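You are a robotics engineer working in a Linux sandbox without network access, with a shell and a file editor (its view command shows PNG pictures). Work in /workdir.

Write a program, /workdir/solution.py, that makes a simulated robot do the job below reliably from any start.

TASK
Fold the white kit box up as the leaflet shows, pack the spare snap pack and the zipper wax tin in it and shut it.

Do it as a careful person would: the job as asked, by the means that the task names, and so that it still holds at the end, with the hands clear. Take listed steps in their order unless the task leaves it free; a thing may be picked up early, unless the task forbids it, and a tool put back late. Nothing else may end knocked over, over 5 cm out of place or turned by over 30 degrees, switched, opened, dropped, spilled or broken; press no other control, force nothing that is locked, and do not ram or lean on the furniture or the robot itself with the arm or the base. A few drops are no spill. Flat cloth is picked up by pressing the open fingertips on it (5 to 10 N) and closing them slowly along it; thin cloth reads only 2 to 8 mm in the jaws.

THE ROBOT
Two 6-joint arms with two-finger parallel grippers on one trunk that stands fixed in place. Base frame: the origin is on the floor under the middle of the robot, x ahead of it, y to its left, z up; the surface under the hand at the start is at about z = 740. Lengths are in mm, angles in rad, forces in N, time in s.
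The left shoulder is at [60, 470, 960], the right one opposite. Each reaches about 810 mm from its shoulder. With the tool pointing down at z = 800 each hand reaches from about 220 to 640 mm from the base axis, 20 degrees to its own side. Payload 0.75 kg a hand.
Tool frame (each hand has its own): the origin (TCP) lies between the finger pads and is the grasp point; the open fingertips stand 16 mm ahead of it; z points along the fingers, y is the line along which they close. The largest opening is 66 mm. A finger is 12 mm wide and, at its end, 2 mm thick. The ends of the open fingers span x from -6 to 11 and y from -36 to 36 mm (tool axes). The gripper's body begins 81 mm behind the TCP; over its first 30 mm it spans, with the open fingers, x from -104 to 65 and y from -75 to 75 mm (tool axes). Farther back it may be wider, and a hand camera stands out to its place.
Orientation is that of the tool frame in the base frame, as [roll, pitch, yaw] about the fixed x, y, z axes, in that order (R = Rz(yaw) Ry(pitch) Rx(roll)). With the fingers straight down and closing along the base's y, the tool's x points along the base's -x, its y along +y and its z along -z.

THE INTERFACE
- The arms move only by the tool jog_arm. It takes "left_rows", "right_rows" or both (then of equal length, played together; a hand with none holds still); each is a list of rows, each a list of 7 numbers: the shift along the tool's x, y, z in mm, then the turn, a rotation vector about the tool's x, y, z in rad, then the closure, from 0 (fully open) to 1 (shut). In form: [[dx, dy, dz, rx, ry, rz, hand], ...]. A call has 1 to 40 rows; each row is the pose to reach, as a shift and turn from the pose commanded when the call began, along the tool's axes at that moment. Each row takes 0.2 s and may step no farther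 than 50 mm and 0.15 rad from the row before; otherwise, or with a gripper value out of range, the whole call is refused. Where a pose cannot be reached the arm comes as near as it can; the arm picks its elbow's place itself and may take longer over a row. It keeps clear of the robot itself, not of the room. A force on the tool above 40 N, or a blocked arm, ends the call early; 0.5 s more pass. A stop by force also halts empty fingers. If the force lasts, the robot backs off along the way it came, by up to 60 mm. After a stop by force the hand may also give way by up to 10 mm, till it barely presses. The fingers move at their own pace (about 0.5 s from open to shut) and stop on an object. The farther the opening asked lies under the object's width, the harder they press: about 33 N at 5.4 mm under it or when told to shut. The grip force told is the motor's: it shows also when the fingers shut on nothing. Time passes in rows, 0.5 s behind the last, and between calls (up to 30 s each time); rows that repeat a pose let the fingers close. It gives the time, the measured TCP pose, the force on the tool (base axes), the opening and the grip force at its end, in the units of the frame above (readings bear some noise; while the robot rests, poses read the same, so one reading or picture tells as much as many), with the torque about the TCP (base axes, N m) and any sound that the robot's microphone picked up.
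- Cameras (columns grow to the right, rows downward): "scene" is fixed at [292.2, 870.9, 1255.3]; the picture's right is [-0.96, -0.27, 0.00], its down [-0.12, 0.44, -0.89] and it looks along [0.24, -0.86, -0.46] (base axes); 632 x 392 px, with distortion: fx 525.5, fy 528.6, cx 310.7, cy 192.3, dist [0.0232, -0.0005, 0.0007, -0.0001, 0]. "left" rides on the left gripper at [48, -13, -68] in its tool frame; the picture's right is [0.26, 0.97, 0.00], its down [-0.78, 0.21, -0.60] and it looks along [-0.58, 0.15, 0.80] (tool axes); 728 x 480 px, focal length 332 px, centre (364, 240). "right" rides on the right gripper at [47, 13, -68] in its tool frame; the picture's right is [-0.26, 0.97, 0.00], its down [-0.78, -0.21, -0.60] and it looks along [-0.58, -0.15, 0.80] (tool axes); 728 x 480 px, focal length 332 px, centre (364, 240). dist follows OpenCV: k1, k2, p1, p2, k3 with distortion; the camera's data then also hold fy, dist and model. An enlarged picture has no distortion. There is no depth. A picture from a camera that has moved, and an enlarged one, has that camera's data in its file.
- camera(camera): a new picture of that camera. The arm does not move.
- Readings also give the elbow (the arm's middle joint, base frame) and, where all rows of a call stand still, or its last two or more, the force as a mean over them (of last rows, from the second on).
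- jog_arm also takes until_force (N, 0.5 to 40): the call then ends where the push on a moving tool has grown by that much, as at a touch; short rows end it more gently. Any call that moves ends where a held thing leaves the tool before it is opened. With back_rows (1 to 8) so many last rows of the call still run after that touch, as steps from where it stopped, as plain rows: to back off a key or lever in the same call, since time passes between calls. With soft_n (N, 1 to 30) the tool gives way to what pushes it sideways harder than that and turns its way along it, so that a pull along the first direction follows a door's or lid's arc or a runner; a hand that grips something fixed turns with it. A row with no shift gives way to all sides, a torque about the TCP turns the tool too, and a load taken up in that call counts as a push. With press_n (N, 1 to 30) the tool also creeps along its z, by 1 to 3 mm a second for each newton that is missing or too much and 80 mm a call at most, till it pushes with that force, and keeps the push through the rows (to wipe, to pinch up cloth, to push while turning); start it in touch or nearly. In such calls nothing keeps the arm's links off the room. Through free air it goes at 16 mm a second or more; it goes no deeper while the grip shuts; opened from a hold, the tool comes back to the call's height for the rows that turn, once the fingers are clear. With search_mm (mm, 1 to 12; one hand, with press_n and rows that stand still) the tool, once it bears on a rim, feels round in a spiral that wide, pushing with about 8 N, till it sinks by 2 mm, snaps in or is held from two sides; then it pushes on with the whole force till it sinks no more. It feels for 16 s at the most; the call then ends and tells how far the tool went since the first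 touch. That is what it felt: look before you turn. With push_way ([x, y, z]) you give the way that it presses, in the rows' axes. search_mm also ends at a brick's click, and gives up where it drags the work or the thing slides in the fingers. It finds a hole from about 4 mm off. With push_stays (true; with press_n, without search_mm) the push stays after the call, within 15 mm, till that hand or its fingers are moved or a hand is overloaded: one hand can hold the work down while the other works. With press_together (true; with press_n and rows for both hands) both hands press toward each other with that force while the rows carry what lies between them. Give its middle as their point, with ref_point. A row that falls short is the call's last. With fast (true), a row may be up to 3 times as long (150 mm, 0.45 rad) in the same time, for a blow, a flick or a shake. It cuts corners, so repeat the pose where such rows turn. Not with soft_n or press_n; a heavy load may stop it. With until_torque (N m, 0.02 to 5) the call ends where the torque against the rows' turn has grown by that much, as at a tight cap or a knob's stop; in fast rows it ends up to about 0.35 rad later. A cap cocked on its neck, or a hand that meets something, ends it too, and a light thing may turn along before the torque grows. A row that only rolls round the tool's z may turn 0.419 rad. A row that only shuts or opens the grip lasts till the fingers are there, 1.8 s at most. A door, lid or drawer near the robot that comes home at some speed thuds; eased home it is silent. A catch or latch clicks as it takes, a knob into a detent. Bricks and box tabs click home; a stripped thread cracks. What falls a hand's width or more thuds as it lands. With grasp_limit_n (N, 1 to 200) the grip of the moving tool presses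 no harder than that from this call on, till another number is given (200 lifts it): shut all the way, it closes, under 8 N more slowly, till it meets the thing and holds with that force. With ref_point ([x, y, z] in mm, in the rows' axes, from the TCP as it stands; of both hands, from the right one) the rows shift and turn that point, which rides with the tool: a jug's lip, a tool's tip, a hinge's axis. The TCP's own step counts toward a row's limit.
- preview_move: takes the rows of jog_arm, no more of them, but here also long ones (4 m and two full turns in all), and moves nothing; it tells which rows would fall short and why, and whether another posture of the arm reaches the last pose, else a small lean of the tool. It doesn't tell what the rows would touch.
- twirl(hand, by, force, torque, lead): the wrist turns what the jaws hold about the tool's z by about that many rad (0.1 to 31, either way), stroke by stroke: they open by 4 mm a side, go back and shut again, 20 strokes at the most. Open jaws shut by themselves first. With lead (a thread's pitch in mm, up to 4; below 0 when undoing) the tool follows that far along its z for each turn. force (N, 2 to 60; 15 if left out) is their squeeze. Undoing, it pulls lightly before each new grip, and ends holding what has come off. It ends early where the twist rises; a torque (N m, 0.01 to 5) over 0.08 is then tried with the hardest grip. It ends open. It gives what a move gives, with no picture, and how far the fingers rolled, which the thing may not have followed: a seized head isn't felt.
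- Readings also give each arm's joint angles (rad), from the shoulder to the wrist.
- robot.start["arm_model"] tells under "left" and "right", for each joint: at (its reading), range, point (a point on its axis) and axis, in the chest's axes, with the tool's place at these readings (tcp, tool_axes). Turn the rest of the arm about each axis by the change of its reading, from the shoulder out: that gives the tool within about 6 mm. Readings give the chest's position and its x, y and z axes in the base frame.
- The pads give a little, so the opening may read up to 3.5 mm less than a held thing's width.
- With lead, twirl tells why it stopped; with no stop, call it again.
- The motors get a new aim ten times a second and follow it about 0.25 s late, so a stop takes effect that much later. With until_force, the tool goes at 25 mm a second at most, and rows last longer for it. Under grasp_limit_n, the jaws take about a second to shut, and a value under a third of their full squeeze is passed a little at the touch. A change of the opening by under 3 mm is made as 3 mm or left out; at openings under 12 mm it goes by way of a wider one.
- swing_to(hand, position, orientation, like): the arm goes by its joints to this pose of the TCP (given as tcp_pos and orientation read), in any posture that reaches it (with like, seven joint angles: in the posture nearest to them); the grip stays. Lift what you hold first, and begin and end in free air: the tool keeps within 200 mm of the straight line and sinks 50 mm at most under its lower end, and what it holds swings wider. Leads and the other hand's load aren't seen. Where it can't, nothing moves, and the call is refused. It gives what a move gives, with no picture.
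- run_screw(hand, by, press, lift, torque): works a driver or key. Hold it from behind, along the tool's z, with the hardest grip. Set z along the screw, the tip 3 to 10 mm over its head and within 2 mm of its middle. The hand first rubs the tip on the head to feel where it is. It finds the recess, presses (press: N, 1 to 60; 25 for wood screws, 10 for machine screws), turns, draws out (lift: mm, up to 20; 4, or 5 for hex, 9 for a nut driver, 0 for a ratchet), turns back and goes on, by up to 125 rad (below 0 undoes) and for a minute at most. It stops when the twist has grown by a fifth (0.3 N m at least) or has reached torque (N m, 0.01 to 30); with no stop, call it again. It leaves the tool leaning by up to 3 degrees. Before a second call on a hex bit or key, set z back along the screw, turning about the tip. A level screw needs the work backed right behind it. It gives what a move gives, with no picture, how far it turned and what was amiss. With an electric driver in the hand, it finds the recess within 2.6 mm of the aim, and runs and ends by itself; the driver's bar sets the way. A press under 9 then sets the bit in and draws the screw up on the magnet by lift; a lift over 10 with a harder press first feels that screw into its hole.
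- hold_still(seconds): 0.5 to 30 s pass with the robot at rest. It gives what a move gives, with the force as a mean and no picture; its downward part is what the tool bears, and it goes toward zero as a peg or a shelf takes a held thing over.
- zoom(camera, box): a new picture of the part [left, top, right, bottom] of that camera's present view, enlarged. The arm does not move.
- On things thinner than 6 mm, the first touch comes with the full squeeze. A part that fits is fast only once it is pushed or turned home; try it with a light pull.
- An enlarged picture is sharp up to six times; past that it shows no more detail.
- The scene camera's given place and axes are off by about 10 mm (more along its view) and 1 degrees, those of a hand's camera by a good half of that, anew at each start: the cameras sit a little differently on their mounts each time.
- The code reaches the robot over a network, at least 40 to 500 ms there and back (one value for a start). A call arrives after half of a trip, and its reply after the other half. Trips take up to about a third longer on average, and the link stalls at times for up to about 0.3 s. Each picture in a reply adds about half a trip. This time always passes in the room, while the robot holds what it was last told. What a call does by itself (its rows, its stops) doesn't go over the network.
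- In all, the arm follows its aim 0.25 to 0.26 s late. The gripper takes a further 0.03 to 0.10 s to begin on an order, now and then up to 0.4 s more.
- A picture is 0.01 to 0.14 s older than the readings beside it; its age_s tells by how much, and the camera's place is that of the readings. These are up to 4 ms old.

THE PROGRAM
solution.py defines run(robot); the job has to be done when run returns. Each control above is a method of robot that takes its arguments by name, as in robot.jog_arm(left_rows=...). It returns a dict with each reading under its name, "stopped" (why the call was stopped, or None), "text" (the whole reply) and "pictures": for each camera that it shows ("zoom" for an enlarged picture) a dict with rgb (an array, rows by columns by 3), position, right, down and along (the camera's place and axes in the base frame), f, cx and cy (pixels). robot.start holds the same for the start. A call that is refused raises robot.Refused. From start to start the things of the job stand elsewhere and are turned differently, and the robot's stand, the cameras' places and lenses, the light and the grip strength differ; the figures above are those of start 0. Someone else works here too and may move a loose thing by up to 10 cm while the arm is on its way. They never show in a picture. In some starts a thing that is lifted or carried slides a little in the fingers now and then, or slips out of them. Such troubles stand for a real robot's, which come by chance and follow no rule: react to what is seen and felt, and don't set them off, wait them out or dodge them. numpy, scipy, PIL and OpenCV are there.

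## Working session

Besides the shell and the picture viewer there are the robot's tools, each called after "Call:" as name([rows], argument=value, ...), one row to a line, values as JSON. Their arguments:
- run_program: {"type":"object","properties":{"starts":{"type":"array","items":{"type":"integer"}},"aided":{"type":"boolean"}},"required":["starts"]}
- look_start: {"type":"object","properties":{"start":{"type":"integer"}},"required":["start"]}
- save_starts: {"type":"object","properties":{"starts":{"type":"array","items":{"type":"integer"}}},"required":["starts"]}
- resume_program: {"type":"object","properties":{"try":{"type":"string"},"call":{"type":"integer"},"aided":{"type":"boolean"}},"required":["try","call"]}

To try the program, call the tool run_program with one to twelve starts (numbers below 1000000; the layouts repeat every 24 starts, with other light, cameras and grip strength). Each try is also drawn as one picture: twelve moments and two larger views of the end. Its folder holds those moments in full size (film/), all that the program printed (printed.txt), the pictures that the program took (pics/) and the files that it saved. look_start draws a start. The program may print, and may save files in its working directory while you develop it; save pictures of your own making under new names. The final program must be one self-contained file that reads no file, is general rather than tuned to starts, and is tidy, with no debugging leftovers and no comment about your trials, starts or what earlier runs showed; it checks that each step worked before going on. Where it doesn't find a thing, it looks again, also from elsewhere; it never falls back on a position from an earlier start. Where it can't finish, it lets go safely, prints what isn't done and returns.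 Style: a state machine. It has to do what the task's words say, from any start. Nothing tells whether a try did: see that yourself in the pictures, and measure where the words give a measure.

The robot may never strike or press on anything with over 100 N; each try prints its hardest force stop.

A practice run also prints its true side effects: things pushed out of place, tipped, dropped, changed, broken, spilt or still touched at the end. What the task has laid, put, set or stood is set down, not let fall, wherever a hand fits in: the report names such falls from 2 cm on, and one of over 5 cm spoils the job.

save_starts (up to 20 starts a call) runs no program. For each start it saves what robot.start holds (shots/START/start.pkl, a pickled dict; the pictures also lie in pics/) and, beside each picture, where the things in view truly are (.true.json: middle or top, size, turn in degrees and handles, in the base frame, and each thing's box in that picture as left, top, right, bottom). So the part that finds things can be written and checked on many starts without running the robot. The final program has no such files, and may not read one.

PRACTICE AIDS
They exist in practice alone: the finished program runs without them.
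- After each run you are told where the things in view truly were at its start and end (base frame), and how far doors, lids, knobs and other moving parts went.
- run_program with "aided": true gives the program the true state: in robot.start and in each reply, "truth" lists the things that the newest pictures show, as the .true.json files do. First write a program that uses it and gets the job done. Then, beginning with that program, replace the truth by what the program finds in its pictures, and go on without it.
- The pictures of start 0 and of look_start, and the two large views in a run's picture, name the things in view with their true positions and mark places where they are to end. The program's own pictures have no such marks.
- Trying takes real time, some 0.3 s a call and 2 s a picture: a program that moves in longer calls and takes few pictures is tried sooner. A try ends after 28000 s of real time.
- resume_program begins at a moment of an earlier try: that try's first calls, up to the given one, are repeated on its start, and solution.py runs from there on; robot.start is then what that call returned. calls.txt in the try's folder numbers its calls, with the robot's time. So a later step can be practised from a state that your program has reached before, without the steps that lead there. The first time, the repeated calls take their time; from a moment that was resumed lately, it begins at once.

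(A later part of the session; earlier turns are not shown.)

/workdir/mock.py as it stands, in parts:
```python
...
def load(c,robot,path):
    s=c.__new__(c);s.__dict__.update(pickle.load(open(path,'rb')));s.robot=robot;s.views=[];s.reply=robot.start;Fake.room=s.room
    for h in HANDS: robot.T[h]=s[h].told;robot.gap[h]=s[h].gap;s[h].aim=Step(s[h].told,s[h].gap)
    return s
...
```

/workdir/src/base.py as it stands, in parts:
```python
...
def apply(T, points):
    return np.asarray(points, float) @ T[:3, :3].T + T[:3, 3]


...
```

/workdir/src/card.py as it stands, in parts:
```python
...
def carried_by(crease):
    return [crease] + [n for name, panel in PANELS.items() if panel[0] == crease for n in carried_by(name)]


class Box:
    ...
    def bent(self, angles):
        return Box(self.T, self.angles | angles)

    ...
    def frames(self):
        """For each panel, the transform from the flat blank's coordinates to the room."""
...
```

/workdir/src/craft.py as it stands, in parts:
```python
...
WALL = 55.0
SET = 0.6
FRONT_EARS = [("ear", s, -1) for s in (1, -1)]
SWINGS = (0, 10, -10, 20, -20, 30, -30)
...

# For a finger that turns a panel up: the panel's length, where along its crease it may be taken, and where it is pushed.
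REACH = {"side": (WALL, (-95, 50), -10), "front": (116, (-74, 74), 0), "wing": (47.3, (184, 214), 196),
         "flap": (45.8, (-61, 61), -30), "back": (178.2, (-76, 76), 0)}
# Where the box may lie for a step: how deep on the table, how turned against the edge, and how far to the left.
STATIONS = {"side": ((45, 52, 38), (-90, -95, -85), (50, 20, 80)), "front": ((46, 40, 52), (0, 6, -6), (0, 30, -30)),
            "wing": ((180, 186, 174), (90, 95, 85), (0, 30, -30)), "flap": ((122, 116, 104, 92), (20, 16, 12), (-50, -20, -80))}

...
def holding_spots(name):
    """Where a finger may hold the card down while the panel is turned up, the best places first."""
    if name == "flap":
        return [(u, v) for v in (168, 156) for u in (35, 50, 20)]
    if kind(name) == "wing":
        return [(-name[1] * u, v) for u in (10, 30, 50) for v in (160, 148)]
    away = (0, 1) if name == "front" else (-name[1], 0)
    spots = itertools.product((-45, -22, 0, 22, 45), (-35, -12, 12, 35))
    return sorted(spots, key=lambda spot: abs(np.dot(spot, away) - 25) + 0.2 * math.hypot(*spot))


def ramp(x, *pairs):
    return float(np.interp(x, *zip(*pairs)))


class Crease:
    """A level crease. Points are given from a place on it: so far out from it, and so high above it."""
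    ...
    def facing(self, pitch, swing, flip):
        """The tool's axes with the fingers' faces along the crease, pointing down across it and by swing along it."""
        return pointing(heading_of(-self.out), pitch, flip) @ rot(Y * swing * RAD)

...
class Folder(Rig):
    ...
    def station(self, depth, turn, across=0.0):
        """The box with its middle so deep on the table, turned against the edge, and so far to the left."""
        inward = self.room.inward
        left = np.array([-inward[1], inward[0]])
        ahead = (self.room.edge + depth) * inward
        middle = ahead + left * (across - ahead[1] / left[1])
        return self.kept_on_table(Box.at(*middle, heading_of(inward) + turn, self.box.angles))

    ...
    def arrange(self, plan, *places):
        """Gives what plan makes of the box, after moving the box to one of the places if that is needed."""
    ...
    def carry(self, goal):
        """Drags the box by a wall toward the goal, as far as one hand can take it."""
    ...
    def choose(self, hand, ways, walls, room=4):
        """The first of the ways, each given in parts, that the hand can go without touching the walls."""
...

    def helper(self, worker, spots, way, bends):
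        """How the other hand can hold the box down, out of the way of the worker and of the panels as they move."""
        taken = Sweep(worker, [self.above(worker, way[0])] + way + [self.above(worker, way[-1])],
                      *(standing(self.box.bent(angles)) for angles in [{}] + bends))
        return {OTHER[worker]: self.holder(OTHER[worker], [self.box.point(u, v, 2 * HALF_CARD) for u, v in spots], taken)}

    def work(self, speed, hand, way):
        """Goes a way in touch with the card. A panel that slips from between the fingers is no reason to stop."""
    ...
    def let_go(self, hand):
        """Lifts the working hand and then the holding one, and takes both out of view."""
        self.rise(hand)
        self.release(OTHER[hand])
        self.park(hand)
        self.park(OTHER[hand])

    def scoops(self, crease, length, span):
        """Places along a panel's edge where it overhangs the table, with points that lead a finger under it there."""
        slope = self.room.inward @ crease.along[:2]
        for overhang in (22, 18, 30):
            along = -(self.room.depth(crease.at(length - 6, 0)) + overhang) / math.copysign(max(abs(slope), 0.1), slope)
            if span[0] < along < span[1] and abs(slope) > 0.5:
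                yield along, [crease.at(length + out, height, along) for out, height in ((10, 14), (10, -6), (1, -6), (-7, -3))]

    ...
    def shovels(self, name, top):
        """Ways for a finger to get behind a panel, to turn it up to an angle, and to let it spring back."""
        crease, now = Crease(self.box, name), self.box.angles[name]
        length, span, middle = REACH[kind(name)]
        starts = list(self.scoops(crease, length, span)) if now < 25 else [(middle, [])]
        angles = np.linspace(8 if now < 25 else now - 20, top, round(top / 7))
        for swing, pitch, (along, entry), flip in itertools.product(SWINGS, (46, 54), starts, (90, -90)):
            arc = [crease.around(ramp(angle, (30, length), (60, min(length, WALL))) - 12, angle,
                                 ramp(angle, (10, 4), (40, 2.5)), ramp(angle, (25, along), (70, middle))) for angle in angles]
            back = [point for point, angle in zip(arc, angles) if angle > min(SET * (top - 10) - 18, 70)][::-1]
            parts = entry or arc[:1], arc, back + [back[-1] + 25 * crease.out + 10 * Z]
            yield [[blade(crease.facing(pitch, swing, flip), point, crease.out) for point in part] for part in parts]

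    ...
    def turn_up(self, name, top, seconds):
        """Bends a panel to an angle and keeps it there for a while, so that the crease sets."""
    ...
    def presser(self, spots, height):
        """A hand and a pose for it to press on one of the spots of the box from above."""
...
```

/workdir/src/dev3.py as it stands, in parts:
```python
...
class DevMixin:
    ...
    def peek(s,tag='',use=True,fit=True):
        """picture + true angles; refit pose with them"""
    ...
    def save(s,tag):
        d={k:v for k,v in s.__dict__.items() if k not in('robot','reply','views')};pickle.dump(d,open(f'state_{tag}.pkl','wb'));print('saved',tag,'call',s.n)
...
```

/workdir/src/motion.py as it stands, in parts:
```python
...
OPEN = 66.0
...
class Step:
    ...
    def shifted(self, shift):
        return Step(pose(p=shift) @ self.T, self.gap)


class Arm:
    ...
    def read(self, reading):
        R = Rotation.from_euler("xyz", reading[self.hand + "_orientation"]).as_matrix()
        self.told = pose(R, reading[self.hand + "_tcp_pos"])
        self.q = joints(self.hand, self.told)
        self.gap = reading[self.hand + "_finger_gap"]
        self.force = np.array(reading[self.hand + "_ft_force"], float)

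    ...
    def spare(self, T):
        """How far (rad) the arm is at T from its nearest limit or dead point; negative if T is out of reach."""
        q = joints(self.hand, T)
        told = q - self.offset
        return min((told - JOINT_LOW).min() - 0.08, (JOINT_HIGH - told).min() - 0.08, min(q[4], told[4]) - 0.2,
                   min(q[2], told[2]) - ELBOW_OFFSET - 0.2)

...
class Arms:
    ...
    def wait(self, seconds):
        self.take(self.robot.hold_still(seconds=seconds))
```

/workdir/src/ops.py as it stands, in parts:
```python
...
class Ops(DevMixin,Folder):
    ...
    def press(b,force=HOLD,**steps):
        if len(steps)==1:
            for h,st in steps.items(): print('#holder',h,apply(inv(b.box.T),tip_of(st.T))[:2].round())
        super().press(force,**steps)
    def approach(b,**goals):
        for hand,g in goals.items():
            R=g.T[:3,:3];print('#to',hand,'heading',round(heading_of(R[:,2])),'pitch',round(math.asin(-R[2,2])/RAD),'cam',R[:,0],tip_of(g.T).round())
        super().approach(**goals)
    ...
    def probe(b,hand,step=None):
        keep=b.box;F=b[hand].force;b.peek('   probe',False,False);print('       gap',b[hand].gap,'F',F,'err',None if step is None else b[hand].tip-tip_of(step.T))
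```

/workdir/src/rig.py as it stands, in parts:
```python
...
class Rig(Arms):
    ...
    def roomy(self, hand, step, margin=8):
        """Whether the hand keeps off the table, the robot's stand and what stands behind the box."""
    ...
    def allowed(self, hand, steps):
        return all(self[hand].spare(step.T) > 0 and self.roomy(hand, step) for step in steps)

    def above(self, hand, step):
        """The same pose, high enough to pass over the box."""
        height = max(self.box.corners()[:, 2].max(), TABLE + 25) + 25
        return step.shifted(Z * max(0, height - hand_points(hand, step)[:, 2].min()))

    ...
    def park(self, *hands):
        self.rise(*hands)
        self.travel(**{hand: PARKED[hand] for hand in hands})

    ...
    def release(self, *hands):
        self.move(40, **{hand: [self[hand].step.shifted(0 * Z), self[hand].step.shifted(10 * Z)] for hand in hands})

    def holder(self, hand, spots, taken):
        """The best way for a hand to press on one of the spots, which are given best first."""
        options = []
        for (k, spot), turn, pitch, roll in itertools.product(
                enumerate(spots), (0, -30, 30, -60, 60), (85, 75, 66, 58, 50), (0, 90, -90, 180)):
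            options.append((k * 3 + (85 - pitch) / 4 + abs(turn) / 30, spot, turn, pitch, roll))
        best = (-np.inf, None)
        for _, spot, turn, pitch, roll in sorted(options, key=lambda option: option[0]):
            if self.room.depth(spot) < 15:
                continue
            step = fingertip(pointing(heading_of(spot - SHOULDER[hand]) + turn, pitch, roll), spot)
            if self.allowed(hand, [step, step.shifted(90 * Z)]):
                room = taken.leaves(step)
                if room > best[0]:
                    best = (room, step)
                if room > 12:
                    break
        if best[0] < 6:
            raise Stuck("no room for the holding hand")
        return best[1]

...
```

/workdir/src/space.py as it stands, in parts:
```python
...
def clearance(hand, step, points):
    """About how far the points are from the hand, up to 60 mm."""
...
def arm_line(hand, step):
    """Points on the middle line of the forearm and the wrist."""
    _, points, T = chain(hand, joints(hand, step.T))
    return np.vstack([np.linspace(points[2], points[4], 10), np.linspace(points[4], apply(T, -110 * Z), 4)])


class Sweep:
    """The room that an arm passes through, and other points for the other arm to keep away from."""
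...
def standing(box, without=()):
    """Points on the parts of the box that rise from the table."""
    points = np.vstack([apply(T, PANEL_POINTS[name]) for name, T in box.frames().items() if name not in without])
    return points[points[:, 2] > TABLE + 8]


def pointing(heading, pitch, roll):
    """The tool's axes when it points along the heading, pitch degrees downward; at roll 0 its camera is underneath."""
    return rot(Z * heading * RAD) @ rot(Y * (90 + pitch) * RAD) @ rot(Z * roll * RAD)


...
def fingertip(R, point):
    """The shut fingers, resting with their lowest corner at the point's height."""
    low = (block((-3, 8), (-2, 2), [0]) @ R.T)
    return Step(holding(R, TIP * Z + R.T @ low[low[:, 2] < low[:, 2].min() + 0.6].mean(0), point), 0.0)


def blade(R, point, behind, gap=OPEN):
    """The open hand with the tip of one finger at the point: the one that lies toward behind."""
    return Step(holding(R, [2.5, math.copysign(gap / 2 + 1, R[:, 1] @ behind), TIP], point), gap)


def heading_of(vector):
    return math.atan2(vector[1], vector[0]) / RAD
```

Call:
resume_program(try="051_start15", call=264, aided=true)

```text
start 15: the program ran to its end; ended at 744 s after 91 calls; force stops 0; side effects: none; picture: runs/052_start15/film.png
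truly, at the start (base frame, mm): white kit box middle [457.0, 19.0, 741.0], turned 12.0 degrees; spare snap pack middle [515.0, -270.0, 749.0], turned -14.0 degrees; white kit box inside top [457.0, 21.0, 743.0], turned 12.0 degrees; zipper wax tin middle [335.0, -247.0, 749.0], turned 66.0 degrees; white kit box left back ear middle [326.0, 86.0, 741.0], turned to 0.0 degrees (shut 90.0, open 0.0); white kit box left side middle [345.0, -4.0, 741.0], turned to 0.0 degrees (shut 90.0, open 0.0); white kit box left lid wing middle [318.0, 180.0, 741.0], turned to 0.0 degrees (shut 90.0, open 0.0); white kit box left front ear middle [365.0, -95.0, 741.0], turned to -0.0 degrees (shut 90.0, open 0.0); white kit box back wall middle [437.0, 112.0, 741.0], turned to -0.0 degrees (shut 90.0, open 0.0); white kit box lid middle [419.0, 199.0, 741.0], turned to 0.0 degrees (shut 90.0, open 0.0); white kit box front wall middle [476.0, -73.0, 741.0], turned to -0.0 degrees (shut 90.0, open 0.0); white kit box wall top middle [483.0, -103.0, 741.0], turned to -0.0 degrees (shut 90.0, open 0.0); white kit box inner wall middle [489.0, -133.0, 741.0], turned to -0.0 degrees (shut 90.0, open 0.0); white kit box lid flap middle [401.0, 281.0, 741.0], turned to 0.0 degrees (shut 90.0, open 0.0); white kit box right back ear middle [549.0, 134.0, 741.0], turned to 0.0 degrees (shut 90.0, open 0.0); white kit box right side middle [569.0, 43.0, 741.0], turned to 0.0 degrees (shut 90.0, open 0.0)
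truly, at the end (base frame, mm): white kit box middle [390.0, -58.0, 742.0], turned 20.0 degrees; spare snap pack middle [515.0, -270.0, 749.0], turned -14.0 degrees; white kit box inside top [389.0, -56.0, 743.0], turned 20.0 degrees; zipper wax tin middle [335.0, -247.0, 749.0], turned 66.0 degrees; white kit box wall top middle [412.0, -117.0, 796.0], turned to 93.7 degrees (shut 90.0, open 0.0); white kit box lid flap middle [302.0, 181.0, 762.0], turned to 64.7 degrees (shut 90.0, open 0.0); white kit box left front ear middle [358.0, -137.0, 769.0], turned to 89.6 degrees (shut 90.0, open 0.0); white kit box front wall middle [413.0, -120.0, 769.0], turned to 89.5 degrees (shut 90.0, open 0.0); white kit box right lid wing middle [400.0, 145.0, 762.0], turned to 96.5 degrees (shut 90.0, open 0.0); white kit box left side middle [309.0, -88.0, 769.0], turned to 89.9 degrees (shut 90.0, open 0.0); white kit box inner wall middle [411.0, -114.0, 769.0], turned to 85.6 degrees (shut 90.0, open 0.0); white kit box lid middle [326.0, 114.0, 741.0], turned to 0.0 degrees (shut 90.0, open 0.0); white kit box left lid wing middle [251.0, 90.0, 762.0], turned to 98.1 degrees (shut 90.0, open 0.0); white kit box left back ear middle [315.0, -19.0, 769.0], turned to 92.6 degrees (shut 90.0, open 0.0); white kit box right back ear middle [422.0, 20.0, 769.0], turned to 93.1 degrees (shut 90.0, open 0.0); white kit box back wall middle [357.0, 31.0, 742.0], turned to -0.0 degrees (shut 90.0, open 0.0)
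truly, parts that move: white kit box left back ear turns from 90 (shut) to 0 (open) degrees: 0 at the start, 0 to 92.7 on the way, 92.6 at the end; white kit box left side turns from 90 (shut) to 0 (open) degrees: 0 at the start, 0 to 90.2 on the way, 89.9 at the end; white kit box left lid wing turns from 90 (shut) to 0 (open) degrees: 0 at the start, 0 to 167 on the way, 98.1 at the end; white kit box left front ear turns from 90 (shut) to 0 (open) degrees: -0 at the start, -0 to 90 on the way, 89.6 at the end; white kit box back wall turns from 90 (shut) to 0 (open) degrees: -0 at the start, -0.9 to 0.1 on the way, -0 at the end; white kit box lid turns from 90 (shut) to 0 (open) degrees: 0 at the start, -0.1 to 0.3 on the way, 0 at the end; white kit box front wall turns from 90 (shut) to 0 (open) degrees: -0 at the start, -0 to 90.4 on the way, 89.5 at the end; white kit box wall top turns from 90 (shut) to 0 (open) degrees: -0 at the start, -0 to 97.1 on the way, 93.7 at the end
#carry [441.7   0. ] 90
#to left heading -93 pitch 75 cam [ 0.   1.  -0.3] [403.  13. 768.]
look #277 t=580 front=90 top=94 inner=86 s-=90 e--=90 e-+=93 s+=90 e+-=90 e++=93 moved [ 1.1 -1.3 -0.2] fit 0.65 tilt 0
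#holder left [  4. 160.]
#to left heading -94 pitch 50 cam [ 0.1  0.8 -0.6] [282.   3. 758.]
#to right heading 104 pitch 45 cam [-1.  -0.1  0.1] [ 242. -115.  779.]
   probe #292 t=611 front=90 top=94 inner=86 s-=90 w-=167 e--=90 e-+=93 s+=90 e+-=90 e++=93  tilt 0
       gap 65.8 F [-1.9 -4.4  4.4] err [ 2.  -0.5 -0.4]
 #300 t=628 front=90 top=94 inner=86 s-=90 w-=98 e--=90 e-+=93 s+=90 e+-=90 e++=93 moved [ 0.2  3.3 -0.2] fit 0.66 tilt 0
#holder right [ -5. 151.]
#to right heading 123 pitch 50 cam [ 0.4 -0.6 -0.6] [292.  -2. 758.]
#to left heading -105 pitch 45 cam [-1.   0.1  0.1] [242. 118. 779.]
   probe #313 t=658 front=90 top=94 inner=86 s-=90 w-=98 e--=90 e-+=93 s+=90 w+=164 e+-=90 e++=93  tilt 0
       gap 65.8 F [-1.8  4.8  4.5] err [ 0.5 -2.1  1. ]
 #321 t=676 front=90 top=94 inner=86 s-=90 w-=98 e--=90 e-+=93 s+=90 w+=96 e+-=90 e++=93 moved [ 4.1 -6.9  0.9] fit 0.62 tilt 0
saved W call 321
#carry [383.7 -50. ] 20
#to right heading 91 pitch 90 cam [-1. -0. -0.] [425. -92. 767.]
look #332 t=696 front=90 top=94 inner=86 s-=90 w-=98 e--=90 e-+=93 s+=90 w+=96 e+-=90 e++=93 moved [ 2.8 -1.3 -0.7] fit 0.84 tilt 0
#holder right [ 36. 159.]
#to right heading 92 pitch 66 cam [-0.   0.9  0.4] [368. 110. 754.]
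#to left heading -98 pitch 43 cam [-1.  -0.1  0.2] [245. 191. 778.]
   probe #347 t=726 front=90 top=94 inner=86 flap=117 s-=90 w-=98 e--=90 e-+=93 s+=90 w+=96 e+-=90 e++=93  tilt 0
       gap 66.1 F [-4.5  5.7  4.6] err [-2.1  1.1 -1. ]
 #355 t=744 front=90 top=94 inner=86 flap=65 s-=90 w-=98 e--=90 e-+=93 s+=90 w+=96 e+-=90 e++=93 moved [ 2.8 -7.   0.5] fit 0.78 tilt 0
saved L call 355
```

```bash
cd /workdir
python - <<'E'
s=open('src/craft.py').read()
def rep(a,b,c=1):
    global s
    assert s.count(a)>=1,a
    s=s.replace(a,b)
rep('''    def helper(self, worker, spots, way, bends):''','''    def helper(self, worker, spots, way, bends, height=2 * HALF_CARD):''')
rep('''self.box.point(u, v, 2 * HALF_CARD) for u, v in spots], taken''','''self.box.point(u, v, height) for u, v in spots], taken''')
rep('''# For a finger that turns''','''# Shutting the box: the angles of the back wall and the lid, how far from the lid's end a fingertip pushes, and the hand's pitch.
SWING = [(3, 0, 10, 46), (15, 3, 12, 46), (30, 5, 12, 46), (45, 7, 13, 46), (60, 8, 13, 46), (75, 9, 13, 46), (90, 10, 13, 46),
         (90, 26, 15, 46), (90, 38, 28, 54), (90, 48, 42, 66)]
# Then the angles of the lid and of the flap, which the other fingertip bends in.
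TUCK = [(54, 55), (58, 85), (62, 118), (69, 120), (76, 116)]
# For a finger that turns''')
s+='''
    # -- shutting

    def closings(self):
        """Ways to swing the lid over with one finger, to bend the flap in with the other, and to push the lid down."""
        crease = Crease(self.box, "back")
        length, span, _ = REACH["back"]

        def outside(name, u, v, back, lid, flap=90):
            return apply(self.box.bent({"back": back, "lid": lid, "flap": flap}).frames()[name], [u, v, -2.5])
        for swing, (along, entry), middle, flip in itertools.product(SWINGS, self.scoops(crease, length, span), (-20, 20), (90, -90)):
            def finger(pitch, point, gap=OPEN):
                R = crease.facing(pitch, swing, flip)
                return blade(R, point, np.cross(R[:, 2], crease.axis), gap)
            over = [finger(pitch, outside("lid", ramp(back, (15, along), (60, middle)), LID_END - inset, back, lid))
                    for back, lid, inset, pitch in SWING]
            tuck = []
            for lid, flap in TUCK:
                point = outside("lid", middle, LID_END - 45, 90, lid)
                apart = outside("flap", middle, LID_END + 21, 90, lid, flap) - point
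                tuck.append(finger(math.atan2(-apart @ crease.out, apart[2]) / RAD, point, np.linalg.norm(apart) - 2))
            down = [finger(pitch, outside("lid", middle, LID_END - 45, 90, lid)) for lid, pitch in ((78, 88), (84, 76), (91, 72))]
            yield [finger(46, point) for point in entry], over, tuck, down

    def plan_shut(self):
        hand = Crease(self.box, "back").hand()
        parts = self.choose(hand, self.closings(), standing(self.box, carried_by("back")))
        bends = [{"back": 90, "lid": lid, "flap": flap} for lid, flap in [(40, 65)] + TUCK[1:]]
        spots = [(u, -63.5) for u in (60, -60, 72, -72)]
        return hand, parts, self.helper(hand, spots, sum(parts, []), bends, WALL + 2 * HALF_CARD)

    def shut(self):
        hand, (entry, over, tuck, down), holder = self.arrange(lambda rig: rig.plan_shut(), *STATIONS["flap"])
        self.press(**holder)
        self.approach(**{hand: entry[0]})
        self.work(30, hand, entry[1:] + over[:1])
        self.work(70, hand, over[1:7])
        self.probe(hand, over[6])
        for step in over[7:] + tuck + down:
            self.work(40, hand, [step])
            self.probe(hand, step)
        self.box = self.box.bent({"back": 90, "lid": 90, "flap": 90})
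        self.let_go(hand)
'''
rep('''SET = 0.6
''','''LID_END = 244.9
SET = 0.6
''')
open('src/craft.py','w').write(s)
E
cat > solution.py <<'E'
import sys; sys.path.insert(0,'/workdir/src')
from ops import *
def run(robot):
    b=Ops.load(robot,'/workdir/runs/052_start15/state_L.pkl')
    b.shut();b.peek();b.save('C')
    g=b.presser([(0,-48)],58);b.press(12,**g);b.probe(*g);b.wait(3);b.release(*g);b.park(*g);b.peek()
    b.wait(10);b.peek()
E
python mock.py 15 | grep -v probe | tail -24
python - <<'E'
import sys; sys.path.insert(0,'/workdir/src')
from ops import *
import pickle
b=Ops.__new__(Ops);b.__dict__.update(pickle.load(open('/workdir/runs/052_start15/state_L.pkl','rb')))
for k,parts in enumerate(b.closings()):
    way=sum(parts,[])
    print(k,[round(b['left'].spare(s.T),2) for s in way],[int(b.roomy('left',s)) for s in way])
    if k>8:break
E
```

```text
15 STUCK there is no place on the table where the hands have room for it
0 [np.float64(0.02), np.float64(0.0), np.float64(-0.0), np.float64(-0.0), np.float64(0.0), np.float64(0.05), np.float64(0.21), np.float64(0.08), np.float64(-0.02), np.float64(0.03), np.float64(0.05), np.float64(0.06), np.float64(0.21), np.float64(0.51), np.float64(0.46), np.float64(0.27), np.float64(-0.2), np.float64(-0.2), np.float64(-0.2), np.float64(0.12), np.float64(0.31), np.float64(0.33)] [0, 0, 0, 0, 0, 0, 1, 1, 1, 1, 1, 1, 1, 1, 1, 1, 1, 1, 1, 1, 1, 1]
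1 [np.float64(0.05), np.float64(0.03), np.float64(0.02), np.float64(0.02), np.float64(0.03), np.float64(0.08), np.float64(0.21), np.float64(0.08), np.float64(0.05), np.float64(0.04), np.float64(0.06), np.float64(0.07), np.float64(0.22), np.float64(0.51), np.float64(0.45), np.float64(0.27), np.float64(-0.2), np.float64(-0.2), np.float64(-0.2), np.float64(0.11), np.float64(0.3), np.float64(0.33)] [0, 0, 0, 0, 0, 0, 1, 1, 1, 1, 1, 1, 1, 1, 1, 1, 1, 1, 1, 1, 1, 1]
2 [np.float64(0.02), np.float64(0.0), np.float64(-0.0), np.float64(-0.0), np.float64(0.0), np.float64(0.05), np.float64(0.21), np.float64(0.11), np.float64(-0.08), np.float64(0.09), np.float64(0.12), np.float64(0.13), np.float64(0.27), np.float64(0.49), np.float64(0.42), np.float64(0.22), np.float64(-0.2), np.float64(-0.2), np.float64(-0.2), np.float64(0.04), np.float64(0.27), np.float64(0.29)] [0, 0, 0, 0, 0, 0, 1, 1, 1, 1, 1, 1, 1, 1, 1, 1, 1, 1, 1, 1, 1, 1]
3 [np.float64(0.05), np.float64(0.03), np.float64(0.02), np.float64(0.02), np.float64(0.03), np.float64(0.08), np.float64(0.22), np.float64(0.12), np.float64(0.13), np.float64(0.12), np.float64(0.13), np.float64(0.13), np.float64(0.27), np.float64(0.49), np.float64(0.42), np.float64(0.21), np.float64(-0.2), np.float64(-0.2), np.float64(-0.2), np.float64(0.03), np.float64(0.26), np.float64(0.29)] [0, 0, 0, 0, 0, 0, 1, 1, 1, 1, 1, 1, 1, 1, 1, 1, 1, 1, 1, 1, 1, 1]
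4 [np.float64(0.04), np.float64(0.02), np.float64(0.02), np.float64(0.02), np.float64(0.02), np.float64(0.08), np.float64(0.21), np.float64(0.08), np.float64(-0.02), np.float64(0.03), np.float64(0.05), np.float64(0.06), np.float64(0.21), np.float64(0.51), np.float64(0.46), np.float64(0.27), np.float64(-0.2), np.float64(-0.2), np.float64(-0.2), np.float64(0.12), np.float64(0.31), np.float64(0.33)] [0, 0, 0, 0, 0, 0, 1, 1, 1, 1, 1, 1, 1, 1, 1, 1, 1, 1, 1, 1, 1, 1]
5 [np.float64(0.07), np.float64(0.05), np.float64(0.04), np.float64(0.04), np.float64(0.05), np.float64(0.11), np.float64(0.21), np.float64(0.08), np.float64(0.05), np.float64(0.04), np.float64(0.06), np.float64(0.07), np.float64(0.22), np.float64(0.51), np.float64(0.45), np.float64(0.27), np.float64(-0.2), np.float64(-0.2), np.float64(-0.2), np.float64(0.11), np.float64(0.3), np.float64(0.33)] [0, 0, 0, 0, 0, 0, 1, 1, 1, 1, 1, 1, 1, 1, 1, 1, 1, 1, 1, 1, 1, 1]
6 [np.float64(0.04), np.float64(0.02), np.float64(0.02), np.float64(0.02), np.float64(0.02), np.float64(0.08), np.float64(0.22), np.float64(0.12), np.float64(-0.08), np.float64(0.09), np.float64(0.12), np.float64(0.13), np.float64(0.27), np.float64(0.49), np.float64(0.42), np.float64(0.22), np.float64(-0.2), np.float64(-0.2), np.float64(-0.2), np.float64(0.04), np.float64(0.27), np.float64(0.29)] [0, 0, 0, 0, 0, 0, 1, 1, 1, 1, 1, 1, 1, 1, 1, 1, 1, 1, 1, 1, 1, 1]
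7 [np.float64(0.07), np.float64(0.05), np.float64(0.04), np.float64(0.04), np.float64(0.05), np.float64(0.11), np.float64(0.22), np.float64(0.12), np.float64(0.13), np.float64(0.12), np.float64(0.13), np.float64(0.13), np.float64(0.27), np.float64(0.49), np.float64(0.42), np.float64(0.21), np.float64(-0.2), np.float64(-0.2), np.float64(-0.2), np.float64(0.03), np.float64(0.26), np.float64(0.29)] [0, 0, 0, 0, 0, 0, 1, 1, 1, 1, 1, 1, 1, 1, 1, 1, 1, 1, 1, 1, 1, 1]
8 [np.float64(0.06), np.float64(0.05), np.float64(0.06), np.float64(0.06), np.float64(0.07), np.float64(0.11), np.float64(0.08), np.float64(0.02), np.float64(-0.13), np.float64(-0.15), np.float64(-0.08), np.float64(-0.05), np.float64(0.15), np.float64(0.46), np.float64(0.47), np.float64(0.3), np.float64(-0.2), np.float64(-0.2), np.float64(-0.2), np.float64(0.16), np.float64(0.32), np.float64(0.34)] [0, 0, 0, 0, 0, 0, 0, 1, 1, 1, 1, 1, 1, 1, 1, 1, 1, 1, 1, 1, 1, 1]
9 [np.float64(0.42), np.float64(0.44), np.float64(0.43), np.float64(0.44), np.float64(0.46), np.float64(0.44), np.float64(0.33), np.float64(0.29), np.float64(0.29), np.float64(0.29), np.float64(0.29), np.float64(0.29), np.float64(0.39), np.float64(0.48), np.float64(0.41), np.float64(0.21), np.float64(-0.2), np.float64(-0.2), np.float64(-0.2), np.float64(0.03), np.float64(0.26), np.float64(0.28)] [0, 0, 0, 0, 0, 0, 1, 1, 1, 1, 1, 1, 1, 1, 1, 1, 1, 1, 1, 1, 1, 1]
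```

```bash
cd /workdir; python - <<'E'
s=open('src/craft.py').read()
def rep(a,b,c=1):
    global s
    assert s.count(a)>=1,a
    s=s.replace(a,b)
def cut(a,b,new):
    global s
    i=s.index(a);j=s.index(b,i) if b else len(s)
    s=s[:i]+new+s[j:]
cut('# For a finger that turns','# Where the box may lie','''# For a finger that turns a panel up: the panel's length, where along its crease it may be taken, and where it is pushed.
REACH = {"side": (WALL, (-95, 50), (43, -10)), "front": (116, (-74, 74), (43, 0)), "wing": (47.3, (184, 214), (35, 196)),
         "flap": (45.8, (-61, 61), (34, -30)), "back": (178.2, (-76, 76), (165, 0))}
''')
rep('length, span, middle = REACH','length, span, (radius, middle) = REACH')
rep('ramp(angle, (30, length), (60, min(length, WALL))) - 12','ramp(angle, (30, length - 12), (60, radius))')
rep('''"flap": ((122, 116, 104, 92), (20, 16, 12), (-50, -20, -80))}''','''"flap": ((122, 116, 104, 92), (20, 16, 12), (-50, -20, -80)),
            "back": ((116, 122, 104, 92, 80), (20, 16, 12, 8), (-50, -20, -80)), "lid": ((120, 100, 150), (0, 15, -15), (70, 100, 40))}''')
rep('''    away = (0, 1) if name == "front" else (-name[1], 0)''','''    away = {"front": (0, 1), "back": (0, -0.01)}.get(name) or (-name[1], 0)''')
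rep('''SWING = [(3, 0, 10, 46), (15, 3, 12, 46), (30, 5, 12, 46), (45, 7, 13, 46), (60, 8, 13, 46), (75, 9, 13, 46), (90, 10, 13, 46),
         (90, 26, 15, 46), (90, 38, 28, 54), (90, 48, 42, 66)]''','''SWING = [(22, 0, 14, 40), (34, 2, 14, 40), (46, 4, 14, 42), (60, 7, 14, 44), (75, 9, 14, 46), (90, 10, 14, 46),
         (90, 26, 15, 46), (90, 38, 28, 54), (90, 48, 42, 66)]''')
rep('''        length, span, _ = REACH["back"]

''','''
''')
rep('''for swing, (along, entry), middle, flip in itertools.product(SWINGS, self.scoops(crease, length, span), (-20, 20), (90, -90)):''','''for swing, middle, flip in itertools.product(SWINGS, (-20, 20), (90, -90)):''')
rep('''outside("lid", ramp(back, (15, along), (60, middle)), LID_END - inset, back, lid))''','''outside("lid", middle, LID_END - inset, back, lid))''')
rep('''yield [finger(46, point) for point in entry], over, tuck, down''','''yield [over[0].shifted(45 * crease.out)], over, tuck, down''')
rep('''*STATIONS["flap"])''','''*STATIONS["lid"])''')
rep('''        self.work(30, hand, entry[1:] + over[:1])
        self.work(70, hand, over[1:7])
        self.probe(hand, over[6])
        for step in over[7:]''','''        self.work(70, hand, over[:6])
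        self.probe(hand, over[5])
        for step in over[6:]''')
open('src/craft.py','w').write(s)
E
cat > solution.py <<'E'
import sys; sys.path.insert(0,'/workdir/src')
from ops import *
def run(robot):
    b=Ops.load(robot,'/workdir/runs/052_start15/state_L.pkl')
    b.turn_up('back',97,4);b.peek();b.carry(b.station(120,0,70));b.peek();b.save('U')
    b.shut();b.peek();b.save('C')
    g=b.presser([(0,-48)],58);b.press(12,**g);b.probe(*g);b.wait(3);b.release(*g);b.park(*g);b.peek()
    b.wait(10);b.peek()
E
python mock.py 15 | grep -v probe | tail -24
```

```text
#holder right [-0. 15.]
#to right heading 112 pitch 58 cam [-0.3  0.8  0.5] [384. -45. 754.]
#to left heading -98 pitch 43 cam [-1.  -0.1  0.2] [245. 134. 778.]
#carry [381.7  70. ] 0
#to right heading 110 pitch 90 cam [ 0.9  0.3 -0. ] [ 375. -131.  767.]
15 STUCK there is no place on the table where the hands have room for it
```

```bash
cd /workdir; cat > /tmp/q.py <<'E'
import sys; sys.path.insert(0,'/workdir/src')
from ops import *
import pickle
b=Ops.__new__(Ops);b.__dict__.update(pickle.load(open('/workdir/runs/052_start15/state_L.pkl','rb')))
b.box=b.box.bent({'back':50})
for st in [(120,0,70),(120,0,120),(100,-15,100),(100,15,100)]:
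  b.box=b.station(*st);print(st)
  for k,parts in enumerate(b.closings()):
    way=sum(parts,[])
    print(k,' '.join('%.2f'%b['left'].spare(s.T) for s in way),all(b.roomy('left',s) for s in way),round(min(clearance('left',s,standing(b.box,carried_by('back'))) for s in way),1))
    if k>2:break
  try: b.plan_shut()
  except Stuck as e: print(e)
print([round(clearance('left',s,standing(b.box,carried_by('back')))) for s in way]);print([round(s.gap) for s in way]);print([round(math.atan2(-s.T[2,2],-s.T[:3,2]@b.box.T[:3,1])/RAD) for s in way])
E
python /tmp/q.py
```

```text
(120, 0, 70)
0 0.65 0.66 0.71 0.54 0.33 0.13 0.03 0.01 -0.26 0.33 0.49 0.66 0.56 0.46 0.36 0.58 0.56 0.46 True -0.4
1 0.64 0.65 0.73 0.71 0.66 0.60 0.54 0.49 0.44 0.50 0.56 0.65 0.55 0.45 0.35 0.57 0.57 0.47 True -0.4
2 0.59 0.60 0.62 0.46 0.27 0.09 -0.01 -0.04 -0.06 0.30 0.45 0.58 0.47 0.37 0.26 0.50 0.55 0.45 True -0.9
3 0.59 0.59 0.69 0.75 0.71 0.65 0.60 0.55 0.52 0.58 0.64 0.57 0.46 0.36 0.25 0.49 0.54 0.53 True -0.9
the left hand finds no room
(120, 0, 120)
0 0.63 0.65 0.72 0.59 0.40 0.22 0.13 0.12 -0.12 0.18 0.35 0.65 0.68 0.59 0.50 0.68 0.48 0.34 True -0.4
1 0.63 0.64 0.74 0.73 0.75 0.68 0.61 0.55 0.48 0.49 0.53 0.72 0.67 0.58 0.49 0.67 0.51 0.43 True -0.4
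2 0.58 0.59 0.65 0.51 0.34 0.18 0.09 0.07 -0.15 0.16 0.32 0.59 0.59 0.51 0.42 0.60 0.43 0.31 True -0.9
3 0.57 0.58 0.69 0.80 0.79 0.73 0.66 0.61 0.55 0.56 0.60 0.67 0.58 0.50 0.41 0.59 0.59 0.51 True -0.9
no room for the holding hand
(100, -15, 100)
0 0.49 0.52 0.62 0.52 0.39 0.26 0.18 0.17 -0.01 -0.03 0.12 0.42 0.59 0.60 0.53 0.51 0.24 0.10 True -0.4
1 0.48 0.51 0.62 0.72 0.81 0.86 0.80 0.74 0.65 0.62 0.63 0.73 0.66 0.59 0.52 0.66 0.59 0.53 True -0.4
2 0.42 0.45 0.55 0.45 0.32 0.20 0.13 0.11 -0.05 -0.02 0.12 0.38 0.54 0.50 0.43 0.46 0.22 0.11 True -0.9
3 0.41 0.44 0.53 0.63 0.72 0.76 0.76 0.73 0.71 0.69 0.67 0.63 0.56 0.49 0.42 0.56 0.58 0.57 True -0.9
no room for the holding hand
(100, 15, 100)
0 0.28 0.29 0.28 0.32 0.41 0.14 0.04 0.05 0.06 0.31 0.40 0.68 0.66 0.55 0.45 0.68 0.42 0.31 False -0.4
1 0.30 0.30 0.30 0.33 0.42 0.35 0.28 0.23 0.20 0.31 0.41 0.69 0.65 0.55 0.45 0.67 0.43 0.31 True -0.4
2 0.42 0.42 0.41 0.45 0.38 0.12 0.02 0.01 0.03 0.37 0.45 0.72 0.61 0.50 0.40 0.63 0.47 0.36 False -0.9
3 0.43 0.44 0.43 0.46 0.50 0.42 0.35 0.31 0.27 0.37 0.46 0.71 0.60 0.50 0.39 0.62 0.48 0.37 True -0.9
no room for the holding hand
[60, 60, 60, 60, 60, 60, 60, 44, 33, 32, 31, 38, 43, 43, 42, 22, 6, -1]
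[66, 66, 66, 66, 66, 66, 66, 66, 66, 66, 60, 53, 41, 41, 42, 66, 66, 66]
[40, 40, 40, 42, 44, 46, 46, 46, 54, 66, 71, 83, 93, 100, 107, 88, 76, 72]
```

```bash
cd /workdir; sed -i 's/np.cross(R\[:, 2\], crease.axis), gap)/np.cross(crease.axis, R[:, 2]), gap)/' src/craft.py; python /tmp/q.py | cut -c1-130; python mock.py 15 | grep -v probe | tail -12
```

```text
(120, 0, 70)
0 0.66 0.63 0.47 0.27 0.05 -0.16 -0.28 -0.03 0.22 0.54 0.65 0.54 0.44 0.32 0.18 0.40 0.51 0.53 True 12.2
1 0.73 0.73 0.74 0.70 0.66 0.61 0.56 0.51 0.51 0.61 0.64 0.53 0.42 0.31 0.17 0.39 0.50 0.52 True 12.2
2 0.58 0.54 0.40 0.22 0.02 -0.18 -0.06 -0.01 0.21 0.50 0.57 0.45 0.34 0.21 0.02 0.31 0.43 0.45 True 12.2
3 0.75 0.74 0.77 0.75 0.71 0.67 0.62 0.59 0.59 0.61 0.56 0.44 0.33 0.19 -0.02 0.30 0.42 0.44 True 12.2
no room for the holding hand
(120, 0, 120)
0 0.70 0.67 0.53 0.34 0.14 -0.06 -0.16 -0.19 0.08 0.41 0.53 0.66 0.57 0.47 0.37 0.54 0.62 0.53 True 12.2
1 0.75 0.73 0.74 0.77 0.75 0.68 0.62 0.56 0.52 0.58 0.62 0.65 0.56 0.46 0.36 0.53 0.62 0.54 True 12.2
2 0.61 0.58 0.46 0.30 0.11 -0.07 -0.17 -0.20 0.07 0.38 0.49 0.58 0.49 0.39 0.27 0.46 0.55 0.50 True 12.2
3 0.74 0.75 0.84 0.83 0.79 0.73 0.68 0.63 0.59 0.65 0.67 0.57 0.48 0.37 0.26 0.45 0.54 0.55 True 12.2
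no room for the holding hand
(100, -15, 100)
0 0.60 0.58 0.48 0.35 0.20 0.04 -0.04 -0.07 -0.24 0.18 0.30 0.53 0.59 0.51 0.41 0.56 0.42 0.31 True 12.2
1 0.65 0.68 0.77 0.86 0.92 0.88 0.81 0.75 0.68 0.68 0.70 0.65 0.58 0.49 0.40 0.55 0.61 0.60 True 12.2
2 0.52 0.49 0.41 0.29 0.15 0.00 -0.08 -0.11 -0.27 0.18 0.28 0.49 0.49 0.40 0.31 0.46 0.39 0.30 True 12.2
3 0.57 0.59 0.68 0.76 0.82 0.84 0.81 0.77 0.73 0.67 0.63 0.55 0.48 0.39 0.29 0.45 0.52 0.52 True 12.2
no room for the holding hand
(100, 15, 100)
0 0.26 0.31 0.35 0.30 -0.03 -0.02 0.11 0.14 0.27 0.45 0.53 0.64 0.53 0.41 0.28 0.50 0.58 0.47 True 12.2
1 0.28 0.32 0.36 0.45 0.39 0.33 0.29 0.25 0.28 0.45 0.54 0.63 0.52 0.40 0.28 0.49 0.59 0.47 True 12.2
2 0.40 0.44 0.47 0.29 -0.01 -0.27 0.06 0.09 0.34 0.50 0.58 0.59 0.48 0.36 0.22 0.44 0.56 0.52 True 12.2
3 0.42 0.46 0.49 0.53 0.47 0.41 0.37 0.33 0.35 0.51 0.59 0.58 0.47 0.35 0.21 0.44 0.55 0.53 True 12.2
no room for the holding hand
[60, 60, 60, 60, 60, 60, 60, 60, 60, 60, 60, 51, 36, 22, 12, 21, 23, 18]
[66, 66, 66, 66, 66, 66, 66, 66, 66, 66, 60, 53, 41, 41, 42, 66, 66, 66]
[40, 40, 40, 42, 44, 46, 46, 46, 54, 66, 71, 83, 93, 100, 107, 88, 76, 72]
#holder right [-0. 15.]
#to right heading 112 pitch 58 cam [-0.3  0.8  0.5] [384. -45. 754.]
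#to left heading -98 pitch 43 cam [-1.  -0.1  0.2] [245. 134. 778.]
#carry [381.7  70. ] 0
#to right heading 110 pitch 90 cam [ 0.9  0.3 -0. ] [ 375. -131.  767.]
15 STUCK there is no place on the table where the hands have room for it
```

```bash
cd /workdir; sed -i 's/(85, 75, 66, 58, 50), (0, 90, -90, 180)):/(85, 75, 66, 58, 50, 42, 34), (0, 90, -90, 180)):/' src/rig.py; python /tmp/q.py | grep -v '^[0-9]' | cut -c1-130; python mock.py 15 | grep -v probe | tail -12
```

```text
(120, 0, 70)
no room for the holding hand
(120, 0, 120)
no room for the holding hand
(100, -15, 100)
no room for the holding hand
(100, 15, 100)
no room for the holding hand
[60, 60, 60, 60, 60, 60, 60, 60, 60, 60, 60, 51, 36, 22, 12, 21, 23, 18]
[66, 66, 66, 66, 66, 66, 66, 66, 66, 66, 60, 53, 41, 41, 42, 66, 66, 66]
[40, 40, 40, 42, 44, 46, 46, 46, 54, 66, 71, 83, 93, 100, 107, 88, 76, 72]
#holder right [-0. 15.]
#to right heading 112 pitch 58 cam [-0.3  0.8  0.5] [384. -45. 754.]
#to left heading -98 pitch 43 cam [-1.  -0.1  0.2] [245. 134. 778.]
#carry [381.7  70. ] 0
#to right heading 110 pitch 90 cam [ 0.9  0.3 -0. ] [ 375. -131.  767.]
15 STUCK there is no place on the table where the hands have room for it
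```

```bash
cd /workdir; cat > /tmp/q.py <<'E'
import sys; sys.path.insert(0,'/workdir/src')
from ops import *
import pickle
b=Ops.__new__(Ops);b.__dict__.update(pickle.load(open('/workdir/runs/052_start15/state_L.pkl','rb')))
b.box=b.box.bent({'back':50});b.box=b.station(120,0,70)
parts=list(b.closings())[1];way=sum(parts,[])
bends = [{"back": 90, "lid": lid, "flap": flap} for lid, flap in [(40, 65)] + TUCK[1:]]
tk=Sweep('left',way)
for pitch in (66,50,34):
  for turn in (0,30,60):
   for roll in (0,90,-90,180):
    spot=b.box.point(70,-63.5,58)
    st=fingertip(pointing(heading_of(spot-SHOULDER['right'])+turn,pitch,roll),spot)
    print(pitch,turn,roll,b.allowed('right',[st]),round(clearance('right',st,tk.points)),round(np.linalg.norm(arm_line('right',st)[:,None]-tk.line,axis=-1).min()),[round(clearance('right',st,standing(b.box.bent(a)))) for a in bends])
E
python /tmp/q.py
```

```text
66 0 0 True -23 54 [-6, -5, 2, -1, -2]
66 0 90 True -15 58 [-6, -5, 2, 2, 1]
66 0 -90 True -24 53 [-4, -6, 2, 2, 1]
66 0 180 False -16 55 [-5, -5, 2, 0, -2]
66 30 0 True -19 91 [2, -3, 2, 2, 1]
66 30 90 True -14 96 [2, -5, 2, 2, 2]
66 30 -90 True -19 92 [2, -5, 2, 2, 2]
66 30 180 True -11 93 [2, -3, 2, 2, 1]
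66 60 0 True -21 111 [3, -3, 3, 2, -1]
66 60 90 True -14 117 [2, -3, 2, 2, 2]
66 60 -90 True -14 113 [2, -3, 2, 2, 2]
66 60 180 True -2 115 [3, -3, 3, 3, -1]
50 0 0 True -19 76 [-2, -4, 2, 2, 2]
50 0 90 False -16 81 [-5, -5, 2, 2, 2]
50 0 -90 False -24 77 [-5, -5, 2, 2, 2]
50 0 180 False -22 78 [-2, -4, 2, 2, 2]
50 30 0 True -21 109 [2, -2, 2, 2, 2]
50 30 90 True -11 114 [2, 1, 2, 2, 2]
50 30 -90 True -22 111 [2, 1, 2, 2, 2]
50 30 180 True -12 112 [2, -2, 2, 2, 2]
50 60 0 True -22 136 [3, -1, 3, 3, 3]
50 60 90 True -11 142 [2, 2, 2, 2, 2]
50 60 -90 False -12 139 [2, 2, 2, 2, 2]
50 60 180 True -7 140 [3, -1, 3, 3, 3]
34 0 0 False -15 97 [2, -1, 2, 2, 2]
34 0 90 False -8 103 [2, 0, 2, 2, 2]
34 0 -90 False -16 100 [-2, 0, 2, 2, 2]
34 0 180 False -13 101 [2, -1, 2, 2, 2]
34 30 0 True -7 133 [2, 2, 2, 2, 2]
34 30 90 True 0 139 [2, 2, 2, 2, 2]
34 30 -90 True -4 135 [2, 2, 2, 2, 2]
34 30 180 True -1 136 [2, 2, 2, 2, 2]
34 60 0 True -9 163 [2, 2, 2, 2, 2]
34 60 90 True 10 169 [2, 2, 2, 2, 2]
34 60 -90 True 10 166 [2, 2, 2, 2, 2]
34 60 180 True 8 167 [2, 2, 2, 2, 2]
```

```bash
cd /workdir; python - <<'E'
s=open('src/craft.py').read()
def rep(a,b,c=1):
    global s
    assert s.count(a)>=1,a
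    s=s.replace(a,b)
rep('''        taken = Sweep(worker, [self.above(worker, way[0])] + way + [self.above(worker, way[-1])],
                      *(standing(self.box.bent(angles)) for angles in [{}] + bends))
''','''        walls = np.vstack([standing(self.box.bent(angles)) for angles in [{}] + bends])
        taken = Sweep(worker, [self.above(worker, way[0])] + way + [self.above(worker, way[-1])], walls[walls[:, 2] > TABLE + height + 1])
''')
open('src/craft.py','w').write(s)
E
python mock.py 15 | grep -v probe | tail -12
```

```text
#holder right [-0. 15.]
#to right heading 112 pitch 58 cam [-0.3  0.8  0.5] [384. -45. 754.]
#to left heading -98 pitch 43 cam [-1.  -0.1  0.2] [245. 134. 778.]
#carry [381.7  70. ] 0
#to right heading 110 pitch 90 cam [ 0.9  0.3 -0. ] [ 375. -131.  767.]
#holder right [ 69. -63.]
#to right heading 110 pitch 34 cam [ 0.9  0.3 -0. ] [451.   7. 809.]
WARN call 30 {'right limit': [0.6, 0.78, 0.97, 1.01, 1.26, 3.12]} ['press', 'approach', 'approach', 'travel', 'move']
#to left heading -90 pitch 40 cam [-1. -0. -0.] [364. 313. 827.]
#holder left [  2. -48.]
#to left heading 0 pitch 90 cam [-1.  0. -0.] [384.  22. 808.]
15 ok 79 calls 142 s; cpu 12
```

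Call:
resume_program(try="052_start15", call=355, aided=true)

```text
start 15: the program crashed; ended at 772 s after 10 calls; force stops 1, the hardest at 48 N; side effects: wj kit box is still touched; picture: runs/053_start15/film.png
truly, at the start (base frame, mm): white kit box middle [457.0, 19.0, 741.0], turned 12.0 degrees; spare snap pack middle [515.0, -270.0, 749.0], turned -14.0 degrees; white kit box inside top [457.0, 21.0, 743.0], turned 12.0 degrees; zipper wax tin middle [335.0, -247.0, 749.0], turned 66.0 degrees; white kit box left back ear middle [326.0, 86.0, 741.0], turned to 0.0 degrees (shut 90.0, open 0.0); white kit box left side middle [345.0, -4.0, 741.0], turned to 0.0 degrees (shut 90.0, open 0.0); white kit box left lid wing middle [318.0, 180.0, 741.0], turned to 0.0 degrees (shut 90.0, open 0.0); white kit box left front ear middle [365.0, -95.0, 741.0], turned to -0.0 degrees (shut 90.0, open 0.0); white kit box back wall middle [437.0, 112.0, 741.0], turned to -0.0 degrees (shut 90.0, open 0.0); white kit box lid middle [419.0, 199.0, 741.0], turned to 0.0 degrees (shut 90.0, open 0.0); white kit box front wall middle [476.0, -73.0, 741.0], turned to -0.0 degrees (shut 90.0, open 0.0); white kit box wall top middle [483.0, -103.0, 741.0], turned to -0.0 degrees (shut 90.0, open 0.0); white kit box inner wall middle [489.0, -133.0, 741.0], turned to -0.0 degrees (shut 90.0, open 0.0); white kit box lid flap middle [401.0, 281.0, 741.0], turned to 0.0 degrees (shut 90.0, open 0.0); white kit box right back ear middle [549.0, 134.0, 741.0], turned to 0.0 degrees (shut 90.0, open 0.0); white kit box right side middle [569.0, 43.0, 741.0], turned to 0.0 degrees (shut 90.0, open 0.0)
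truly, at the end (base frame, mm): white kit box middle [390.0, -59.0, 742.0], turned 20.0 degrees; spare snap pack middle [515.0, -270.0, 749.0], turned -14.0 degrees; white kit box inside top [389.0, -58.0, 743.0], turned 20.0 degrees; zipper wax tin middle [335.0, -247.0, 749.0], turned 66.0 degrees; white kit box inner wall middle [411.0, -115.0, 769.0], turned to 85.6 degrees (shut 90.0, open 0.0); white kit box left lid wing middle [251.0, 88.0, 762.0], turned to 98.1 degrees (shut 90.0, open 0.0); white kit box front wall middle [413.0, -122.0, 769.0], turned to 89.5 degrees (shut 90.0, open 0.0); white kit box left back ear middle [315.0, -21.0, 769.0], turned to 92.6 degrees (shut 90.0, open 0.0); white kit box wall top middle [412.0, -119.0, 796.0], turned to 93.7 degrees (shut 90.0, open 0.0); white kit box right back ear middle [422.0, 18.0, 769.0], turned to 93.1 degrees (shut 90.0, open 0.0); white kit box left side middle [309.0, -89.0, 769.0], turned to 89.9 degrees (shut 90.0, open 0.0); white kit box back wall middle [357.0, 29.0, 742.0], turned to 0.1 degrees (shut 90.0, open 0.0); white kit box right side middle [471.0, -29.0, 769.0], turned to 89.6 degrees (shut 90.0, open 0.0); white kit box lid flap middle [305.0, 168.0, 764.0], turned to 94.3 degrees (shut 90.0, open 0.0); white kit box left front ear middle [358.0, -139.0, 769.0], turned to 89.6 degrees (shut 90.0, open 0.0); white kit box lid middle [326.0, 112.0, 742.0], turned to -0.1 degrees (shut 90.0, open 0.0)
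truly, parts that move: white kit box left back ear turns from 90 (shut) to 0 (open) degrees: 0 at the start, 0 to 92.7 on the way, 92.6 at the end; white kit box left side turns from 90 (shut) to 0 (open) degrees: 0 at the start, 0 to 89.9 on the way, 89.9 at the end; white kit box left lid wing turns from 90 (shut) to 0 (open) degrees: 0 at the start, 0 to 167 on the way, 98.1 at the end; white kit box left front ear turns from 90 (shut) to 0 (open) degrees: -0 at the start, -0 to 89.6 on the way, 89.6 at the end; white kit box back wall turns from 90 (shut) to 0 (open) degrees: -0 at the start, -0.7 to 0.1 on the way, 0.1 at the end; white kit box lid turns from 90 (shut) to 0 (open) degrees: 0 at the start, -0.1 to 0.3 on the way, -0.1 at the end; white kit box front wall turns from 90 (shut) to 0 (open) degrees: -0 at the start, -0 to 89.5 on the way, 89.5 at the end; white kit box wall top turns from 90 (shut) to 0 (open) degrees: -0 at the start, -0 to 93.7 on the way, 93.7 at the end
#holder right [-0. 15.]
#to right heading 112 pitch 58 cam [-0.3  0.8  0.5] [384. -45. 754.]
#to left heading -98 pitch 43 cam [-1.  -0.1  0.2] [245. 134. 778.]
  ! 365 ['stopped in row 2 (left hand): the force on the tool passed its limit at 48 N (the readings are from after the stop); the commanded pose is now the measured one']
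Traceback (most recent call last):
  File "solution.py", line 5, in run
    b.turn_up('back',97,4);b.peek();b.carry(b.station(120,0,70));b.peek();b.save('U')
    ~~~~~~~~~^^^^^^^^^^^^^
  File "/workdir/src/craft.py", line 219, in turn_up
    self.approach(**{hand: entry[0]})
    ~~~~~~~~~~~~~^^^^^^^^^^^^^^^^^^^^
  File "/workdir/src/ops.py", line 17, in approach
    super().approach(**goals)
    ~~~~~~~~~~~~~~~~^^^^^^^^^
  File "/workdir/src/rig.py", line 166, in approach
    raise Stuck("a hand met something on its way down")
rig.Stuck: a hand met something on its way down
```

```bash
cd /workdir; sed -i 's/for out, height in ((10, 14), (10, -6), (1, -6), (-7, -3))/for out, height in ((38, 16), (12, -6), (1, -6), (-7, -3))/' src/craft.py; python mock.py 15 | grep -v probe | tail -12
```

```text
#holder right [-0. 15.]
#to right heading 112 pitch 58 cam [-0.3  0.8  0.5] [384. -45. 754.]
#to left heading -98 pitch 43 cam [-1.  -0.1  0.2] [235. 160. 780.]
#carry [381.7  70. ] 0
#to right heading 110 pitch 90 cam [ 0.9  0.3 -0. ] [ 375. -131.  767.]
#holder right [ 69. -63.]
#to right heading 110 pitch 34 cam [ 0.9  0.3 -0. ] [451.   7. 809.]
WARN call 30 {'right limit': [0.6, 0.78, 0.97, 1.01, 1.26, 3.12]} ['press', 'approach', 'approach', 'travel', 'move']
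#to left heading -90 pitch 40 cam [-1. -0. -0.] [364. 313. 827.]
#holder left [  2. -48.]
#to left heading 0 pitch 90 cam [-1.  0. -0.] [384.  22. 808.]
15 ok 79 calls 143 s; cpu 13
```

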